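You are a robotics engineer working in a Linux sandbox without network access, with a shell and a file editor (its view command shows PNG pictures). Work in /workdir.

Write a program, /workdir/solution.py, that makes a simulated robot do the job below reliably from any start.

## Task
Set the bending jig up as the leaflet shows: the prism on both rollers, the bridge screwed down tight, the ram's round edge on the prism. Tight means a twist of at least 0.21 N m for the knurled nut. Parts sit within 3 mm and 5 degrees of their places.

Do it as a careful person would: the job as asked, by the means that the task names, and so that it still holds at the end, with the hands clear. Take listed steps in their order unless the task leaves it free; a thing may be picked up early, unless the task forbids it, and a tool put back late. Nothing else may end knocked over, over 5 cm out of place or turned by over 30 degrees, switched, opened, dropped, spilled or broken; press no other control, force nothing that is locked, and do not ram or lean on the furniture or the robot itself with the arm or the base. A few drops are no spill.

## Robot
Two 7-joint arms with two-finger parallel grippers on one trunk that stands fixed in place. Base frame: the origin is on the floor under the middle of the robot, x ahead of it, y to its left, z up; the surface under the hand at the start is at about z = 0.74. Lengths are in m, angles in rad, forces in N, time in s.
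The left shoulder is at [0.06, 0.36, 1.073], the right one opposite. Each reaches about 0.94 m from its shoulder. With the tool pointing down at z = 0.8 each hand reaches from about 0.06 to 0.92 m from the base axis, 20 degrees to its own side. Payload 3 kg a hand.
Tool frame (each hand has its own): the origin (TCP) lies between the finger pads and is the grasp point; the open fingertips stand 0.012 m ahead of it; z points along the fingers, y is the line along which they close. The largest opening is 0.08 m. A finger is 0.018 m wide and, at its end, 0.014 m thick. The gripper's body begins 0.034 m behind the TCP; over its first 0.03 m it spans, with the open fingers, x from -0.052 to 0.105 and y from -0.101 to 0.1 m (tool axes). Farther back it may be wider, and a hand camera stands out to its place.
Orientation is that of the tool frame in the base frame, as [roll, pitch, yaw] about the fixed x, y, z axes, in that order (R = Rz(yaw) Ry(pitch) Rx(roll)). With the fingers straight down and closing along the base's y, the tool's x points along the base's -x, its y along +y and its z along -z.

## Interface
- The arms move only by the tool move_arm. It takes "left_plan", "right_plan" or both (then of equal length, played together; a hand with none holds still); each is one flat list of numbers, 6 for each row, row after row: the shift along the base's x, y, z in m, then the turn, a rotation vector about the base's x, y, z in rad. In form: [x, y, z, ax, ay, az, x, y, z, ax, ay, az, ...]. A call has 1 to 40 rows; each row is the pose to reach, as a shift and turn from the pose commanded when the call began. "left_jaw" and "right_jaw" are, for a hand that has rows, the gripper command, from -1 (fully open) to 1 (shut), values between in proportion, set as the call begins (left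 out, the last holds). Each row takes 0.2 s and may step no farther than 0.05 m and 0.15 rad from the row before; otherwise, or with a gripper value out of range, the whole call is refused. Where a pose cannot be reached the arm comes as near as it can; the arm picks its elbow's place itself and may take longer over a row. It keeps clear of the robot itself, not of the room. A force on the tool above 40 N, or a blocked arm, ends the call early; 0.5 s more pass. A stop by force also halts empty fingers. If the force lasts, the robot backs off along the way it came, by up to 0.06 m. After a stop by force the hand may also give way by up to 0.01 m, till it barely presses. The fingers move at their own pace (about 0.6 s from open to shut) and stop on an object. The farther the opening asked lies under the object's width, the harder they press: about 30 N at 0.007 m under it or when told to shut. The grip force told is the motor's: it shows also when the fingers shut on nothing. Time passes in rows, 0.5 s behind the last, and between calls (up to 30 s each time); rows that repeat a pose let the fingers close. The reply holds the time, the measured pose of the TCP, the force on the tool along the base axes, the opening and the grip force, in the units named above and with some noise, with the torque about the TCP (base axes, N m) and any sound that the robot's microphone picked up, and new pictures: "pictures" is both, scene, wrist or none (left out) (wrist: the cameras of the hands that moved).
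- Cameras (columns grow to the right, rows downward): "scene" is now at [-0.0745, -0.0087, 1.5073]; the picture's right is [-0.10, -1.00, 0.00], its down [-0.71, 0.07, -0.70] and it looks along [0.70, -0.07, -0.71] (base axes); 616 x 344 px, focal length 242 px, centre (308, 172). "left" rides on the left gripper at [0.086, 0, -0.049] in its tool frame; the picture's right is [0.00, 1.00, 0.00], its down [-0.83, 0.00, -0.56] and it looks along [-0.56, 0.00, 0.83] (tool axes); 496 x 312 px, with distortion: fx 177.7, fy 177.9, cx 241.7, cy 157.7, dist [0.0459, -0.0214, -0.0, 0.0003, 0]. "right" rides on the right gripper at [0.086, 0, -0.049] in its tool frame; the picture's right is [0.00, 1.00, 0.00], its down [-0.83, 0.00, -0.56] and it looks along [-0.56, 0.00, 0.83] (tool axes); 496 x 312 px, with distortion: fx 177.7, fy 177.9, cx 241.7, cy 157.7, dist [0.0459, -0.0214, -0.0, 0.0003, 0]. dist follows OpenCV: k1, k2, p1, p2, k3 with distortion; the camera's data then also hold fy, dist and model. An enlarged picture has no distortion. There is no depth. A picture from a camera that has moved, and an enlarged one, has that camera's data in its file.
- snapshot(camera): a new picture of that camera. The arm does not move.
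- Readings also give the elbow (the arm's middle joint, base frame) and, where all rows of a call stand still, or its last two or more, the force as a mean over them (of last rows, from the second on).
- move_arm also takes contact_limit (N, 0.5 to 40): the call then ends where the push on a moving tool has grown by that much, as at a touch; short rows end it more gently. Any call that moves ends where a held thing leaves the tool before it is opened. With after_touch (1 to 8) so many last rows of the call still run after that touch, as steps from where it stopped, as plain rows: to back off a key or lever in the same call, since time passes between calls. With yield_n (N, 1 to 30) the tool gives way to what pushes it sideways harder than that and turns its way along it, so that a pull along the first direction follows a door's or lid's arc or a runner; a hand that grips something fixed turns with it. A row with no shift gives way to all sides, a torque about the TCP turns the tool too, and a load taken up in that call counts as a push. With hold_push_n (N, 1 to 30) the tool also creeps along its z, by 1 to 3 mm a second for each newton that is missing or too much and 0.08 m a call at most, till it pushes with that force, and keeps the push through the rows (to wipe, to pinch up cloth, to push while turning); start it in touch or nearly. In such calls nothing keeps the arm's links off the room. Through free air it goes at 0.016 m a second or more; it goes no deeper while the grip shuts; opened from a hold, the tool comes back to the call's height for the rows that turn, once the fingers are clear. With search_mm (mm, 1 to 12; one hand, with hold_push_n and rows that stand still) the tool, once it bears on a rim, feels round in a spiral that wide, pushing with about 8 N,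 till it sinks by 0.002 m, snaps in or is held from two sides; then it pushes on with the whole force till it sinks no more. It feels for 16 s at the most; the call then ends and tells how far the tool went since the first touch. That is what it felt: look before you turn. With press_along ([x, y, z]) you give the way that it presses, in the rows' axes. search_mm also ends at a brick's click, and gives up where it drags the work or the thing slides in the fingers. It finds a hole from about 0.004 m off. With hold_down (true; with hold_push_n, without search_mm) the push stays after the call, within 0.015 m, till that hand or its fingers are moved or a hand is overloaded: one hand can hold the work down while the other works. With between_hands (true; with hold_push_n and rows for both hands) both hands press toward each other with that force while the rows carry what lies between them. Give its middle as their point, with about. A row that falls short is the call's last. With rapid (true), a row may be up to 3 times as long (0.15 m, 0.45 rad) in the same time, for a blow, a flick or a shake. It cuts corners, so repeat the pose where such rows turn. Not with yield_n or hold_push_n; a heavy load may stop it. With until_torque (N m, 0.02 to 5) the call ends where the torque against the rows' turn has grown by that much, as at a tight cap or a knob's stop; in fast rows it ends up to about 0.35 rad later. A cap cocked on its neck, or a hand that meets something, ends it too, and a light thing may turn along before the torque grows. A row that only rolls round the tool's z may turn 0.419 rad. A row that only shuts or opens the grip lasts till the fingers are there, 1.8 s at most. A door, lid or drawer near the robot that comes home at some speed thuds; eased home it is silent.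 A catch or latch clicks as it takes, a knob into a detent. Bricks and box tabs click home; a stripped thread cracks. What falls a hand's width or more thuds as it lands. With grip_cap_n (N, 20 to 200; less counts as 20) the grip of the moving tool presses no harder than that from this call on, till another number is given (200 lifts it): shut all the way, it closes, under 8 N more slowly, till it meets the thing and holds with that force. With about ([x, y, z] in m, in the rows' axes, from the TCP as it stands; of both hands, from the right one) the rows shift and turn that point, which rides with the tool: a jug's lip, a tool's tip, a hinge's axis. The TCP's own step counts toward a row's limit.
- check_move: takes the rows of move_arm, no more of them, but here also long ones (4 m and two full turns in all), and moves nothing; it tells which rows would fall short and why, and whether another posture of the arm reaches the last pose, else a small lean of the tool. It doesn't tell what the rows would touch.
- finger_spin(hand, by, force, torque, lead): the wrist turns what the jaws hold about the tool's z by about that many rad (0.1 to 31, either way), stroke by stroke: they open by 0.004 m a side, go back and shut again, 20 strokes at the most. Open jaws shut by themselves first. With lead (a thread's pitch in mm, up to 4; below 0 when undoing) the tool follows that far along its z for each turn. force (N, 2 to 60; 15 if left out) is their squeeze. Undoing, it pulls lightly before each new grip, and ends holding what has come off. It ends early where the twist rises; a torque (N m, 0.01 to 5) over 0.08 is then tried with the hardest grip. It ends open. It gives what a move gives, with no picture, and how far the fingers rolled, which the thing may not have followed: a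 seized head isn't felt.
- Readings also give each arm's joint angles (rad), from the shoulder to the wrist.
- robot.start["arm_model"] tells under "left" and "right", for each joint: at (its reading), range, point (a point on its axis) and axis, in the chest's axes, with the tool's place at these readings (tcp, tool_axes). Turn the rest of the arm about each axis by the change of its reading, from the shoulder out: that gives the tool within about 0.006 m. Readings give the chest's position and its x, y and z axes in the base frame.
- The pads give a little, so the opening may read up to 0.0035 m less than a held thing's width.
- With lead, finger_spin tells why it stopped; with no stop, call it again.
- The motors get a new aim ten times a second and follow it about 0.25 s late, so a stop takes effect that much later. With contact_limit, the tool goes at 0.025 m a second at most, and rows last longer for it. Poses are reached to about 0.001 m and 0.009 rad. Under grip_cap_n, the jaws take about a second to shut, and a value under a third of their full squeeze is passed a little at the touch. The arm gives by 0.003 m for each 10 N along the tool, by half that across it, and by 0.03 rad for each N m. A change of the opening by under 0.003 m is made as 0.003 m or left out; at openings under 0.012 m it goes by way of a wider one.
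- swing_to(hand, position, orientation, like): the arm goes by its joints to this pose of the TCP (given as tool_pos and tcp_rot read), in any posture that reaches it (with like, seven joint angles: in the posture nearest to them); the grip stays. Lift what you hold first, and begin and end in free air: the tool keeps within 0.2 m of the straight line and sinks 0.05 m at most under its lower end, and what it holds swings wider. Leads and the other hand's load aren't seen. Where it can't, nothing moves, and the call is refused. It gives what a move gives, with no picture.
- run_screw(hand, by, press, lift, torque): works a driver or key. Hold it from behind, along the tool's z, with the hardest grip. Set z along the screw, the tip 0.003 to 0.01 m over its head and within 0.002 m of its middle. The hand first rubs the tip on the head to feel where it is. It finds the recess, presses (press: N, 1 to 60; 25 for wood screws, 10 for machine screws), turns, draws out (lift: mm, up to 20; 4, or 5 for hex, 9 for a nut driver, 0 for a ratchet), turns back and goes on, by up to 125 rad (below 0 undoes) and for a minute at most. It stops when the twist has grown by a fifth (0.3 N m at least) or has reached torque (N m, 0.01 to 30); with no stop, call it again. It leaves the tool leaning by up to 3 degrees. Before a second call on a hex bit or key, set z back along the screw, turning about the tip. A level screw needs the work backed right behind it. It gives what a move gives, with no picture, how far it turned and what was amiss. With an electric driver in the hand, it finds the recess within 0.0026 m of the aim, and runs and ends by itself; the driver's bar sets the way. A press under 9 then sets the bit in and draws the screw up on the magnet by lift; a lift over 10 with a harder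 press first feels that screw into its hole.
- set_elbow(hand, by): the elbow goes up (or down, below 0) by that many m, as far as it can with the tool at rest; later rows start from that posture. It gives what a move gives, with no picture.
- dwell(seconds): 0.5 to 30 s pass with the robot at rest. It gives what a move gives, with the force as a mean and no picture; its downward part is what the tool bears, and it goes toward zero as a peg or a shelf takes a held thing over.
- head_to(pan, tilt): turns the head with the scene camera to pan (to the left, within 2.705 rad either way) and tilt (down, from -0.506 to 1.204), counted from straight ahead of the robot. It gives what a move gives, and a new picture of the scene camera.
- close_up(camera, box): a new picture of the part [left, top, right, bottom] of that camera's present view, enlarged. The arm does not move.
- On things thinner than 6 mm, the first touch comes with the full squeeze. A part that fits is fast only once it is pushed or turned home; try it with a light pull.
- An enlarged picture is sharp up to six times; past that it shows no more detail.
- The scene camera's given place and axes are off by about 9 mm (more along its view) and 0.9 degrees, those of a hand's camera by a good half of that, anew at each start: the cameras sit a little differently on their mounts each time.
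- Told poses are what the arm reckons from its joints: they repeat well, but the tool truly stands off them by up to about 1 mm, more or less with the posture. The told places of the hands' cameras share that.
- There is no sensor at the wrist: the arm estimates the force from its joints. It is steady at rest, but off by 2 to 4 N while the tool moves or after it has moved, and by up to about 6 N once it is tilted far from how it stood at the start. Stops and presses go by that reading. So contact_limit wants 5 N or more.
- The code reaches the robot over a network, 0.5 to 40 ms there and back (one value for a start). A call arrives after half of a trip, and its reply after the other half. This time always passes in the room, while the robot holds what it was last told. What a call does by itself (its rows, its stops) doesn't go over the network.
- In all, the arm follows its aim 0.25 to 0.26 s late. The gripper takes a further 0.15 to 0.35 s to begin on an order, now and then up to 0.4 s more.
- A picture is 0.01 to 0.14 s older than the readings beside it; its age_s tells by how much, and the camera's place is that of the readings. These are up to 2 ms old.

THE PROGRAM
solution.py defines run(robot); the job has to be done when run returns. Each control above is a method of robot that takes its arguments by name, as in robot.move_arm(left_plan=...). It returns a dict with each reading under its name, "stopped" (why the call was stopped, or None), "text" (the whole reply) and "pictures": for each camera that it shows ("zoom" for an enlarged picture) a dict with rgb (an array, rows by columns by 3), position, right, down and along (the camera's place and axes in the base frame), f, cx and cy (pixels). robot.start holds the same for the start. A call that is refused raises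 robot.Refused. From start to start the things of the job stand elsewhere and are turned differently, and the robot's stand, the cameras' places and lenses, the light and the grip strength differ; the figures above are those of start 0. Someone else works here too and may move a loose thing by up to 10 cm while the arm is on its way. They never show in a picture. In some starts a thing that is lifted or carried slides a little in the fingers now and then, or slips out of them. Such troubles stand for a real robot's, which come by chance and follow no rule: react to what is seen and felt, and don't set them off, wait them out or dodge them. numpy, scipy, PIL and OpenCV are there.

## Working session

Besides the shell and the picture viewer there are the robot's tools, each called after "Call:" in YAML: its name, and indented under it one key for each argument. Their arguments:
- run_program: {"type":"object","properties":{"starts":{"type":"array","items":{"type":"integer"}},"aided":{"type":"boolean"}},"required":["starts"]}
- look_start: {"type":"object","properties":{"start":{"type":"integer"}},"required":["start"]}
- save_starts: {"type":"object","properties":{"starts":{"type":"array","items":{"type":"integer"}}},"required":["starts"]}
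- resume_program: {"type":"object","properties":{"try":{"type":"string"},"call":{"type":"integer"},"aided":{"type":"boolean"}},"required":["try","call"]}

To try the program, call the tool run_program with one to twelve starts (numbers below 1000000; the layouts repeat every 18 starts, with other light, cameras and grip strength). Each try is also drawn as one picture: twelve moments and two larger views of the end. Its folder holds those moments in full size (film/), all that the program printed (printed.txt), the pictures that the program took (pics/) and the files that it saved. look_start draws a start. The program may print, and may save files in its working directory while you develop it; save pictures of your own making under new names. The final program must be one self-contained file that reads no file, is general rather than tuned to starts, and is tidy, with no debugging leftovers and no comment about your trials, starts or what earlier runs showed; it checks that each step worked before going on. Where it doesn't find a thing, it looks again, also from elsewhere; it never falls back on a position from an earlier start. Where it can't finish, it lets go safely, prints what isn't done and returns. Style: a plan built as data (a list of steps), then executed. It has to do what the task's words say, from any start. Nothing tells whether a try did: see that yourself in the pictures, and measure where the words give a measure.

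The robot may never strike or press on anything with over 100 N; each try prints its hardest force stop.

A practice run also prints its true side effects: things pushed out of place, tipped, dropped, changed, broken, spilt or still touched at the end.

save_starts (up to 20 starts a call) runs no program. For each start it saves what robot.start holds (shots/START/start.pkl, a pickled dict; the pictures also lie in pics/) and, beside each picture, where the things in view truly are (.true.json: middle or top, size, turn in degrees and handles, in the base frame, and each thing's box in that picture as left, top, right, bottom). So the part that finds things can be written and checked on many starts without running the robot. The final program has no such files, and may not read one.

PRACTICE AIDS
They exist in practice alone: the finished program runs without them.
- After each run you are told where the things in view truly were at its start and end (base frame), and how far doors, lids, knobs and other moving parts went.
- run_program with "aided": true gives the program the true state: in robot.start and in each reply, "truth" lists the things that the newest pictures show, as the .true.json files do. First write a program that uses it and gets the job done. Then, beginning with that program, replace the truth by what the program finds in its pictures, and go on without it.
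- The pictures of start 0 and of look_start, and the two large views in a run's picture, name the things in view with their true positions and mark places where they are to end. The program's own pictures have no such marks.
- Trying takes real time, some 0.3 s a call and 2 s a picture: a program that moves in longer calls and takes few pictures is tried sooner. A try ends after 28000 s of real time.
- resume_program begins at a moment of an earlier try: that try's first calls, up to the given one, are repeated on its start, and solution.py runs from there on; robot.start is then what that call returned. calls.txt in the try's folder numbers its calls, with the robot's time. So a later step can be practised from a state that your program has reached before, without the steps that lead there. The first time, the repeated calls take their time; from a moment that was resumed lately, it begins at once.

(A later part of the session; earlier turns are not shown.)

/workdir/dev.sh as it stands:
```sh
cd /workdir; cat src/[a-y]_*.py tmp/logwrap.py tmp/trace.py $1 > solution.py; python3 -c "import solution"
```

```bash
cd /workdir && cat src/e_choose.py src/f_look.py; cat tmp/logwrap.py tmp/trace.py
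```

```text
# ---------------------------------------------------------------- choosing grips

HOVER, LONGEST = 0.07, 0.712


class Grip(NamedTuple):
    arm: Arm
    part: Thing
    pose: np.ndarray  # of the tool, in the part's frame
    width: float
    opening: float = 0.0
    goal: np.ndarray = None  # the part's pose when it is let go

    @property
    def grasp(self):
        return self.part.pose @ self.pose


@lru_cache
def grip_poses(kind, rough):
    """Poses of the tool in a part's frame, with their costs and the part's widths; rough ones only serve to move it."""
    handling, poses, costs, widths = HANDLING[kind], [], [], []
    sits = list(itertools.product((0, -8, 8) if rough else (0,), (0, 0.002, 0.004)))
    backs = [turn(X, deg(roll)) @ shift(z=-handling.back - more) for roll, more in sits]
    for (point, axis, width), sign in itertools.product(handling.holds + handling.makeshifts * rough, (1, -1)):
        z = np.cross(axis, Y) if kind == "roller" else -Z
        approaches = frame(point, np.column_stack([np.cross(sign * axis, z), sign * axis, z])) @ spins(Y, 5)
        poses.append(products(approaches, backs))
        off_middle = 600 * np.linalg.norm(point - SHAPES[kind].middle)
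        costs += [off_middle + abs(roll) + 3000 * more for roll, more in sits] * len(approaches)
        widths += [width] * len(poses[-1])
    return np.vstack(poses), np.array(costs), np.array(widths)


def pinches(grip):
    """Whether both pads come down far enough beside the part to take it."""
    x, y, z = apply(inv(grip.pose), grip.part.shape.skin).T
    y = y[(np.abs(x) < 0.0075) & (z < 0.0095) & (z > -0.0055)]
    return len(y) > 0 and min(y.max(), -y.min()) > 0.44 * grip.width


def awkwardness(arm, poses, steepest=50):
    """A cost for each of some poses of the tool: its lean in degrees, with more for a long reach or a far turn."""
    lean = np.degrees(np.arccos(np.clip(-poses[:, 2, 2], -1, 1)))
    span, way = arm.chain.span(poses), poses[:, :3, 3] - arm.chain.shoulder
    outward = (unit(way[:, :2]) * poses[:, :2, 0]).sum(axis=1)
    cost = lean * (1 if steepest < 60 else 0.2) + 400 * np.maximum(span - 0.67, 0) + 8 * (1 + outward)
    return np.where((lean < steepest) & (span < LONGEST), cost - 30 * arm.side * way[:, 1], np.inf)


def placing_costs(arm, load, goals):
    """The ram lies flat and is put in upright, so for that the hand has to lie level."""
    return awkwardness(arm, goals @ inv(load.pose), 112 if load.kind == "ram" and goals[0, 2, 2] > 0.9 else 50)


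def placings(arm, load, width, goals, skip=(), least=0.001):
    """Each (cost, number) of a goal at which the hand has room to let go of its load, the cheapest first."""
    costs = placing_costs(arm, load, goals)
    for k in np.argsort(costs)[:16]:
        if np.isfinite(costs[k]):
            room = arm.room.clearance(goals[k] @ inv(load.pose), hand_parts(width + 0.008), skip, 0.004)
            if room > least:
                yield costs[k] + 3000 * (0.004 - room), k


def arrives(arm, q, start, end, rise, parts):
    """The joints with which the arm gets from a pose of the tool to over another and down to it, or None."""
    over = shift(z=rise) @ end
    for posture in (q, arm.chain.eased(q, start)):
        way = posture is not None and route(arm.room, arm.chain, posture, start, over, parts)
        there = arm.room.follow(arm.chain, way[1], line(over, end, 0.02)) if way else None
        if there is not None:
            return there
    return None


def open_above(grip):
    """Whether the open hand can come straight down on the part."""
    poses, hand = line(shift(z=HOVER) @ grip.grasp, grip.grasp, 0.012), hand_parts(grip.opening)
    return all(grip.arm.room.clearance(T, hand, most=0.002) > 0.0008 for T in poses)


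def workable(grip, rise):
    """Whether the arm can come down on the part, and then bring it to its goal."""
    arm, over, hand = grip.arm, shift(z=HOVER) @ grip.grasp, hand_parts(grip.opening)
    q = arrives(arm, arm.q, arm.pose, grip.grasp, HOVER, hand) if open_above(grip) else None
    q = None if q is None else arm.chain.solve(q, over)
    if q is None:
        return False
    things, arm.room.things = arm.room.things, arm.room.besides(grip.part)
    q = arrives(arm, q, over, grip.goal @ grip.pose, rise, hand_parts(grip.width, grip.part.at(inv(grip.pose))))
    arm.room.things = things
    return q is not None


def choose_grip(arms, parts, goals, rise, rough=False):
    """The best way to take one of the parts and bring it to one of the goals, or None."""
    options, order = [], itertools.count()
    for arm, part in itertools.product(arms, parts):
        poses, costs, widths = grip_poses(part.kind, rough)
        grasps = part.pose @ poses
        lowest = grasps[:, 2, 3] + 0.012 * grasps[:, 2, 2] - np.abs(grasps[:, 2, 0]) * 0.0088
        lowest -= np.abs(grasps[:, 2, 1]) * (widths / 2 + 0.019)
        astray = np.minimum(np.linalg.norm(grasps[:, :3, :3] - arm.pose[:3, :3], axis=(1, 2)), 1)
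        hovering = np.linalg.norm(arm.pose[:3, 3] - part.middle) < 2 * HOVER
        costs = costs + awkwardness(arm, grasps) + (20 * astray if hovering else 25)
        for k in np.flatnonzero(np.isfinite(costs) & (lowest > LEVEL + 0.0012)):
            least = placing_costs(arm, part.at(inv(poses[k])), goals).min()
            if np.isfinite(least):
                options.append((costs[k] + least, next(order), costs[k], Grip(arm, part, poses[k], widths[k])))
    heapq.heapify(options)
    patience = 60
    while options and patience:
        _, _, cost, grip = heapq.heappop(options)
        if grip.goal is not None:
            if workable(grip, rise):
                return grip
            patience -= 1
        elif pinches(grip):
            arm = grip.arm
            room, opening = max(((arm.room.clearance(grip.grasp, hand_parts(opening), most=0.004), opening)
                                 for opening in grip.width + np.array([0.02, 0.01])), key=lambda o: o[0] + 0.1 * o[1])
            cost += 3000 * (0.004 - room) + 500 * (grip.width + 0.02 - opening)
            ends = placings(arm, grip.part.at(inv(grip.pose)), grip.width, goals, [grip.part])
            for more, k in itertools.islice(ends, 2 * int(room > 0.0012)):
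                heapq.heappush(options, (cost + more, next(order), cost, grip._replace(opening=opening, goal=goals[k])))
    return None


def free_poses(room, part):
    """Poses in which a part lies, or all but lies, on a free spot of the table that is near at hand."""
    low, high = np.maximum(room.area[0] + 0.1, (0.42, -0.34)), np.minimum(room.area[1] - 0.1, (0.64, 0.34))
    spots = corners(np.arange(low[0], high[0], 0.02), np.arange(low[1], high[1], 0.02), (LEVEL + 0.01,))
    space = np.min([thing.distance(spots) for thing in room.besides(part)], axis=0)
    spot = spots[np.argmax(np.minimum(space, 0.13) - 0.1 * np.linalg.norm(spots - part.middle, axis=1))]
    yaws = deg(np.arange(90, 271, 15) if part.kind == "ram" else np.arange(0, 360, 15))
    lies = [shift(*spot[:2], LEVEL) @ turn(Z, yaw) @ LIES[part.kind][0][0] for yaw in yaws]
    return products(lies, spins(Z, 180 if part.kind == "ram" else 360))


def slides(arms, part):
    """Shifts along the table that bring a part, past all else, nearer and into the open; the best first."""
    room, options = arms[0].room, []

    def cramp(point):
        reach = min(np.linalg.norm((point - arm.chain.shoulder)[:2]) for arm in arms)
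        tall = [thing.kind in ("jig", "leaflet") for thing in room.besides(part)]
        space = np.array([thing.distance(point[None])[0] for thing in room.besides(part)])
        return 2 * max(reach - 0.76, 0) + np.maximum(np.where(tall, 0.11, 0.06) - space, 0).sum()

    for angle in deg(np.arange(0, 360, 15)):
        for length in np.arange(0.01, 0.2, 0.01):
            way = length * rot(angle * Z)[:, 0]
            if room.clearance(frame(way + 0.007 * Z), [part], [part], 0.006) < min(0.005, length / 8):
                break
            gain = cramp(part.middle) - cramp(part.middle + way) - 0.15 * length
            options += [(gain, way)] if gain > 0.005 and length > 0.025 else []
    return [way for _, way in sorted(options, key=lambda option: -option[0])]


def choose_slide(arms, part):
    """A way to set shut fingertips on a part's top and slide it to a better place, or None."""
    room, hand, skin, options = arms[0].room, hand_parts(0), apply(part.pose, part.shape.skin), []
    for point in apply(part.pose, HANDLING[part.kind].presses):
        top = [*point[:2], skin[np.linalg.norm((skin - point)[:, :2], axis=1) < 0.016, 2].max() + 0.002]
        poses = np.array([tool_pose(top, yaw, pitch * Y) @ shift(0.0088 * np.sign(pitch), 0, -0.012)
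                          for yaw in deg(np.arange(0, 360, 15)) for pitch in deg(np.arange(-40, 41, 5))])
        off_middle = 300 * np.linalg.norm((point - part.middle)[:2])
        options += [(cost + off_middle, arm, pose) for arm in arms for cost, pose in zip(awkwardness(arm, poses), poses)]
    ways, starts = slides(arms, part), []
    for cost, arm, pose in sorted(options, key=lambda option: option[0]):
        grip = Grip(arm, part, inv(part.pose) @ pose, 0.0)
        if len(starts) > 8 or not np.isfinite(cost):
            break
        if room.clearance(pose, hand, [part], 0.004) > 0.003 and open_above(grip):
            q = arrives(arm, arm.q, arm.pose, pose, HOVER, hand)
            starts += [(grip, q)] * (q is not None)
    for way, (grip, q) in itertools.product(ways, starts):
        poses = line(grip.grasp, frame(way) @ grip.grasp, 0.015)
        if all(room.clearance(T, hand, [part], 0.004) > 0.003 for T in poses):
            if room.follow(grip.arm.chain, q, poses) is not None:
                return grip._replace(goal=frame(way) @ part.pose)
    return None


# ---------------------------------------------------------------- knowing where things are

COUNTS = {"jig": 1, "leaflet": 1, "board": 1, "holder": 1, "prism": 1, "bridge": 1, "ram": 1, "nut": 2, "roller": 2}
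SURE = dict.fromkeys(COUNTS, 1.15) | {"leaflet": 0.85}
STEADY, ANY_WAY = (0.003, 0.003, 0.001, 0.01, 0.01, 0.08), (0.005, 0.005, 0.007, 0.25, 0.25, 0.2)


def viewpoint(arm, point, yaw, z):
    """A pose of the tool at a height, from which its camera looks at a point."""
    for pitch in deg([0, 10, 20]):
        tool = tool_pose((0, 0, 0), yaw, -pitch * Y)
        way, eye = (tool @ CAMERA)[:3, 2:].T
        tool = frame(point - eye - way * (point[2] - z - eye[2]) / way[2]) @ tool
        if arm.chain.span(tool) < 0.7:
            break
    return tool


def misfit(thing, pose):
    """The distance and the angle between a part and a pose, leaving aside turns that don't change it."""
    distance = np.linalg.norm(thing.middle - thing.at(pose).middle)
    axis = {"roller": 1, "nut": 2}.get(thing.kind)
    if axis:
        return distance, np.arccos(min(1, abs(thing.pose[:3, axis] @ pose[:3, axis])))
    return distance, min(apart(thing.pose @ T, pose)[1] for T in HANDLING[thing.kind].alike)


class Lookout:
    """Keeps the room's things in step with what the cameras show."""

    def __init__(self, robot):
        self.room, self.scene = Room(), Camera(robot, "scene")
        self.arms = [Arm(robot, hand, self.room) for hand in HANDS]

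    def use(self, arm):
        """Leaves the table to one arm, with the jig where that arm reckons it to stand."""
        for other in self.arms:
            if other is not arm:
                other.park()
        if arm is not None and arm.jig is not None:
            self.room.jig.pose = arm.jig

    def goes_to(self, arm, pose):
        """Takes an open hand to a pose, if it has a way there."""
        way = route(self.room, arm.chain, arm.q, arm.pose, pose, hand_parts(0.08))
        if way:
            self.use(arm)
            arm.travel(pose, 0.08)
        return bool(way)

    def views_from(self, arm, poses):
        return (arm.look() for pose in poses if self.goes_to(arm, pose))

    def overview(self):
        self.use(None)
        return self.scene.take(corners((0.36, 1.0), (-0.5, 0.5), (LEVEL,)))

    def other_views(self):
        yield self.scene.take()
        for arm in self.arms:
            stops = ((0.4, 0.35, 0), (0.6, 0.35, 0), (0.62, 0.18, -50), (0.6, 0.05, 30), (0.4, 0.05, 0))
            yield from self.views_from(arm, [tool_pose((x, arm.side * y, LEVEL + 0.24), deg(arm.side * yaw))
                                             for x, y, yaw in stops])

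    def missing(self, kinds):
        return [kind for kind in kinds if sum(t.kind == kind for t in self.room.things) < COUNTS[kind]]

    def survey(self, kinds):
        """Finds the things of some kinds anew: from above, and then from elsewhere."""
        first, room = self.overview(), self.room
        before = [t for t in room.things if t.kind in kinds and t.seat is None]
        room.things, room.area = [t for t in room.things if t not in before], table_top(first)
        for view in itertools.chain([first], self.other_views()):
            for kind in self.missing(kinds):
                guesses = [t for t in before if t.kind == kind]
                for merit, thing in search(view, kind, room.things, room.area, guesses):
                    if merit > SURE[kind] and self.missing([kind]) and not room.taken(thing):
                        room.things.append(thing)
            if not self.missing(kinds):
                break

    def find_things(self):
        """Finds the jig, learns from it how the three cameras sit, and then finds all the rest."""
        room, views = self.room, []
        self.survey(["jig", "leaflet"])
        if not room.loose("jig"):
            raise Trouble("the jig isn't in sight")
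        jig = room.jig = room.loose("jig")[0]
        jig.pose = jig.pose @ turn(Z, np.pi * (jig.pose[0, 1] < 0))
        for arm in self.arms:
            arm.jig, arm.camera.mount.pose = None, np.eye(4)
            poses = [viewpoint(arm, jig.place + 0.03 * Z, deg(yaw - 20 * arm.side), LEVEL + 0.21)
                     for yaw in (0, -50, 50)]
            seen = list(self.views_from(arm, poses))
            if len(seen) < 2 or np.median(calibrate(seen, jig, room.besides(jig), False)) < 0.5:
                raise Trouble(f"the {arm.hand} camera doesn't show the jig well")
            arm.jig, views = jig.pose, views + seen
        calibrate([self.overview()], jig, [], True)
        self.survey(list(COUNTS)[1:])
        self.adjust(views)

    def adjust(self, views, skip=None):
        """Fits the things on the table to the views that show them from near by."""
        for thing in self.room.besides(skip):
            near = [view for view in views if view.inside(view.project(thing.hull)).mean() > 0.45
                    and thing.distance(view.pose[None, :3, 3]) < 0.33]
            seen = thing.at(thing.pose)
            if near and thing.seat is None and thing is not self.room.jig:
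                if max(refine(seen, near, self.room.besides(thing), ON_TABLE, 3)) > 0.7:
                    thing.pose = seen.pose

    def locate(self, arm, part):
        """Finds a part anew near where it was, and fits the things round it."""
        view, others = arm.look(), self.room.besides(part)
        self.adjust([view], part)
        found = [thing for merit, thing in search(view, part.kind, others, around(part.middle, 0.15), [part])
                 if merit > SURE[part.kind] - 0.15 and not self.room.taken(thing, part)]
        if not found:
            raise Trouble(f"the {part.kind} isn't where it was")
        seen = min(found, key=lambda thing: np.linalg.norm(thing.middle - part.middle))
        part.views *= bool(np.linalg.norm(seen.middle - part.middle) < 0.008)
        view = arm.look(apply(seen.pose, 1.3 * (seen.shape.hull - seen.shape.middle) + seen.shape.middle))
        closer = search(view, "nut", others, around(seen.middle, 0.03)) if part.kind == "nut" else []
        if not self.measure(part, view, [seen] + [thing for _, thing in closer[:1]]):
            raise Trouble(f"the {part.kind} doesn't show well")

    def study(self, part):
        """Looks at a part from two sides; tells whether a hand got to see it."""
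        for arm in sorted(self.arms, key=lambda arm: np.linalg.norm(arm.chain.shoulder - part.middle)):
            ahead, sides = heading(part.middle - arm.chain.shoulder), []
            for yaw, z in itertools.product(deg([-30, 30, 0, -60, 60]), (0.15, 0.19, 0.23)):
                pose = viewpoint(arm, part.middle, ahead + yaw, LEVEL + z)
                eye = (pose @ CAMERA)[:3, 3]
                hidden = np.any([thing.hides(eye, part.hull) for thing in self.room.besides(part)], axis=0)
                if yaw not in sides and hidden.mean() < 0.55 and self.goes_to(arm, pose):
                    self.locate(arm, part)
                    sides.append(yaw)
                if len(sides) == 2:
                    return True
        return bool(part.views)

    def measure(self, part, view, guesses):
        """Fits a part to a close view and to the last ones, as it lay or else any way; tells whether it's there."""
        others = self.room.besides(part)
        for views in (part.views[-2:] + [view], [view]):
            fits = []
            for (doubt, spread, starts), guess in itertools.product(((0, STEADY, 3), (0.05, ANY_WAY, 8)), guesses):
                seen = part.at(guess.pose)
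                support = refine(seen, views, others, spread, starts, widths=CLOSE)
                fits.append((np.mean(support) - doubt, min(support), seen.pose))
                if min(support) > 0.85 or max(support) < 0.2:
                    break
            _, support, pose = max(fits, key=lambda found: found[0])
            if support > 0.5:
                part.pose, part.views = pose, views
                return True
        return False

    def measure_load(self, arm, view):
        """Fits what a hand holds to a view of its camera."""
        seen, pinch = arm.load.at(view.tool @ arm.load.pose), view.tool @ shift(z=0.005)
        for size, starts in ((1, 1), (3, 12)):
            spread = size * np.array([0.003, 0.0004, 0.003, 0.01, 0.15, 0.01])
            tried = seen.at(seen.pose)
            if refine(tried, [view], self.room.things, spread, starts, pinch, CLOSE)[0] > 0.6:
                arm.load.pose = inv(view.tool) @ tried.pose
                return
        raise Trouble(f"the {seen.kind} doesn't show in the {arm.hand} hand")

    def measure_jig(self, arm, views):
        """Fits the jig to views of a hand's camera; once both nuts are on, they and the bridge count as part of it."""
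        jig, nuts = self.room.jig, self.room.seated("nut")
        marks = nuts + self.room.seated("bridge") if len(nuts) == 2 else []
        jig.pose, load = arm.jig, [arm.load.at(views[0].tool @ arm.load.pose)] if arm.load else []
        spread, about = (0.0025, 0.0025, 0.0015, 0.005, 0.005, 0.01), jig.pose @ shift(z=0.06)
        if max(refine(jig, views, self.room.things + load, spread, 8 if marks else 3, about, CLOSE, marks)) < 0.4:
            raise Trouble("the jig doesn't show where it stood")

    def inspect(self, arm, part):
        """Whether a part in the jig is seen to lie on its seat."""
        views = [arm.look(), arm.look(part.hull)]
        self.measure_jig(arm, views)
        seen = part.at(part.pose)
        spread = (0.001, 0.001, 0.004, 0.03, 0.03, 0.03)
        support = refine(seen, views, self.room.besides(part), spread, 4, widths=CLOSE)
        distance, angle = misfit(seen, part.pose)
        return max(support) > 0.5 and distance < 0.0028 and angle < deg(5)


import pickle, time, traceback
class Spy:
    """Development wrapper: logs pictures, readings and truth."""
    def __init__(s,robot):
        s._r=robot; s.start=robot.start; s.Refused=robot.Refused; s.log=[]; s.truth=robot.start.get('truth'); s.n=0; s.tag=''; s.clock=0
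        pickle.dump(robot.start,open('start.pkl','wb'))
    def __getattr__(s,name):
        def call(**kw):
            r=getattr(s._r,name)(**kw); s.n+=1; s.clock=r.get('clock',s.clock)
            pics=r.get('pictures') or {}
            if pics:
                s.truth=r.get('truth')
                e=dict(n=s.n,cam=kw.get('camera'),tag=s.tag,pic=list(pics.values())[0],truth=s.truth,reply={k:v for k,v in r.items() if k not in('pictures','text','truth')})
                pickle.dump(e,open('pics.pkl','ab'))
            if r.get('stopped'): print('   [%d t=%.0f] STOP'%(s.n,s.clock),r['stopped'][:150])
            if r.get('heard'): print('   [%d t=%.0f] HEARD'%(s.n,s.clock),r['heard'])
            return r
        return call
KINDS={'support roller':'roller','concrete prism':'prism','blue bridge':'bridge','loading ram':'ram','knurled nut':'nut','parts board':'board','wooden holder':'holder','bending jig base':'jig','leaflet':'leaflet'}
def true_thing(t):
    k=KINDS[t['name']]; yaw=deg(t['yaw']); c=np.array(t['centre'])
    R=rot(Z*yaw)
    if k=='ram': R=R@rot(Y*deg(t['tilt']))
    if k=='roller': R=rot(Z*(yaw+np.pi/2))@rot(Z*np.pi/2)
    if k=='roller': R=rot(Z*yaw)
    mid=SHAPES[k].bounds.mean(axis=0)
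    if k=='board': mid=np.array([0,0,0.01])
    return Thing(k,SHAPES[k],frame(c-R@mid,R))
def _pv(T): return np.round(np.r_[T[:3,3]*1000,np.degrees(rotvec(T))],1).tolist()
def _ds(T):
    y,l=yaw_and_lean(T); return '%s yaw %.0f lean %.0f'%(np.round(T[:3,3]*1000,1).tolist(),np.degrees(y),np.degrees(np.linalg.norm(l)))
SPY=[None]; DEPTH=[0]
def _p(*a): print('%4d %4.0f'%(SPY[0].n,SPY[0].clock),' '*DEPTH[0]+' '.join(str(x) for x in a))
def _err(t):
    tr=[x for x in (SPY[0].truth or []) if KINDS.get(x['name'])==t.kind]
    if not tr and t.kind in('jig','leaflet'): tr=[x for x in (SPY[0].start.get('truth') or []) if KINDS.get(x['name'])==t.kind]
    if not tr: return ''
    u=min(tr,key=lambda x:np.linalg.norm(np.array(x['centre'])-t.middle))
    return 'err %s tilt %s'%(np.round((t.middle-u['centre'])*1000,1).tolist(),u['tilt'])
def _th(t): return '%s %s yaw %.0f tilt %.0f %s'%(t.kind,np.round(t.middle*1000,1).tolist(),np.degrees(heading(t.pose[:,0])),np.degrees(angle_between(t.pose[:3,2],Z)),_err(t))
def _wrap(cls,name,after=None,before=None):
    f=getattr(cls,name) if cls else globals()[name]
    def w(*a,**k):
        old=SPY[0].tag; SPY[0].tag=name
        if before: _p(name,'>',before(*a,**k))
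        DEPTH[0]+=1; t0=time.process_time()
        try: r=f(*a,**k)
        finally: DEPTH[0]-=1; SPY[0].tag=old
        if after:
            s=after(r,*a,**k)
            if s is not None: _p(name,s,'(cpu %.0f)'%(time.process_time()-t0) if time.process_time()-t0>8 else '')
        return r
    if cls: setattr(cls,name,w)
    else: globals()[name]=w
LAST=[None]
def _ref(r,*a,**k): LAST[0]=np.round(r,2).tolist()
_wrap(None,'refine',_ref)
_wrap(None,'calibrate',lambda r,v,j,*a:'%s mount %s jig %s'%(np.round(r,2),_pv(v[0].mount.pose),_th(j)))
_wrap(None,'choose_grip',lambda r,*a,**k:r and '%s %s > %s op %.0f %s'%(r.arm.hand,_ds(r.grasp),_ds(r.goal@r.pose),r.opening*1000,k) or 'NONE')
_wrap(None,'choose_stance',lambda r,*a:'%s %s'%(r[0].hand,np.degrees(r[1:]).round()))
_wrap(None,'misfit',lambda r,t,p:'%.1f mm %.1f deg %s sup %s'%(r[0]*1000,np.degrees(r[1]),np.round((t.middle-t.at(p).middle)*1000,1),LAST[0]))
_wrap(Lookout,'survey',lambda r,s,k:'\n      '.join(['']+[_th(t) for t in s.room.things if t.kind in k and t.seat is None]))
_wrap(Lookout,'measure',lambda r,s,p,v,gs:'%s %s %s'%(r,np.round([Edges(w,p,.001,s.room.besides(p)+w.hand).support() for w in (p.views if r else [v])],2).tolist(),_th(p))); _wrap(Lookout,'study',lambda *a:'done',lambda *a:''); _wrap(Job,'slide',lambda *a:'done',lambda *a:'')
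_wrap(None,'choose_slide',lambda r,*a,**k:r and '%s %s by %s'%(r.arm.hand,_ds(r.grasp),np.round((r.goal-r.part.pose)[:3,3],3)) or 'NONE')
_wrap(Lookout,'measure_load',lambda r,s,a,v:'%s %s %s'%(LAST[0],_pv(a.load.pose),_err(a.load.at(v.tool@a.load.pose))))
_wrap(Lookout,'measure_jig',lambda r,s,a,v:'%s d %s %s tool %s'%(LAST[0],_pv(inv(a.jig)@s.room.jig.pose),_err(s.room.jig),_ds(v[0].tool)))
_wrap(Lookout,'inspect',lambda r,*a:r)
_wrap(Job,'hover',lambda r,*a:r); _wrap(Job,'take',lambda r,s,g:'%s gap %.1f'%(r,g.arm.gap*1000))
_wrap(Job,'aim',lambda r,*a:_ds(r)); _wrap(Job,'insert',lambda r,s,a,seat:'%s F %s'%(_ds(a.pose),a.force))
_wrap(Job,'recover',lambda *a:'done',lambda *a:''); _wrap(Job,'set_down',lambda *a:'done',lambda *a:''); _wrap(Arm,'relax',lambda r,a:a.q)
_wrap(Arm,'move',lambda r,a,p,*x,**k:None if r and 'hold_push_n' not in k else '%s %s rows %d at %s short %.1f mm %.2f F %s T %s q %s'%(r,k,len(p),_ds(a.pose),apart(a.pose,p[-1])[0]*1000,apart(a.pose,p[-1])[1],a.force,a.torque,a.q.round(2)))
for _i,_s in enumerate(PLAN):
    def _mk(s):
        def f(job,*a):
            _p('=====',s.name)
            try: pickle.dump([(t.kind,t.pose,t.seat) for t in job.room.things]+[[(x.camera.mount.pose,x.jig) for x in job.arms]],open('state_%03d.pkl'%SPY[0].n,'wb'))
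            except Exception as e: print(e)
            return s.action(job,*a)
        return f
    PLAN[_i]=_s._replace(action=_mk(_s))
_run=run
def run(robot):
    SPY[0]=Spy(robot)
    try: _run(SPY[0])
    except Exception: print(traceback.format_exc())
```

```bash
cd /workdir && sh dev.sh && echo ok
```

```text
ok
```

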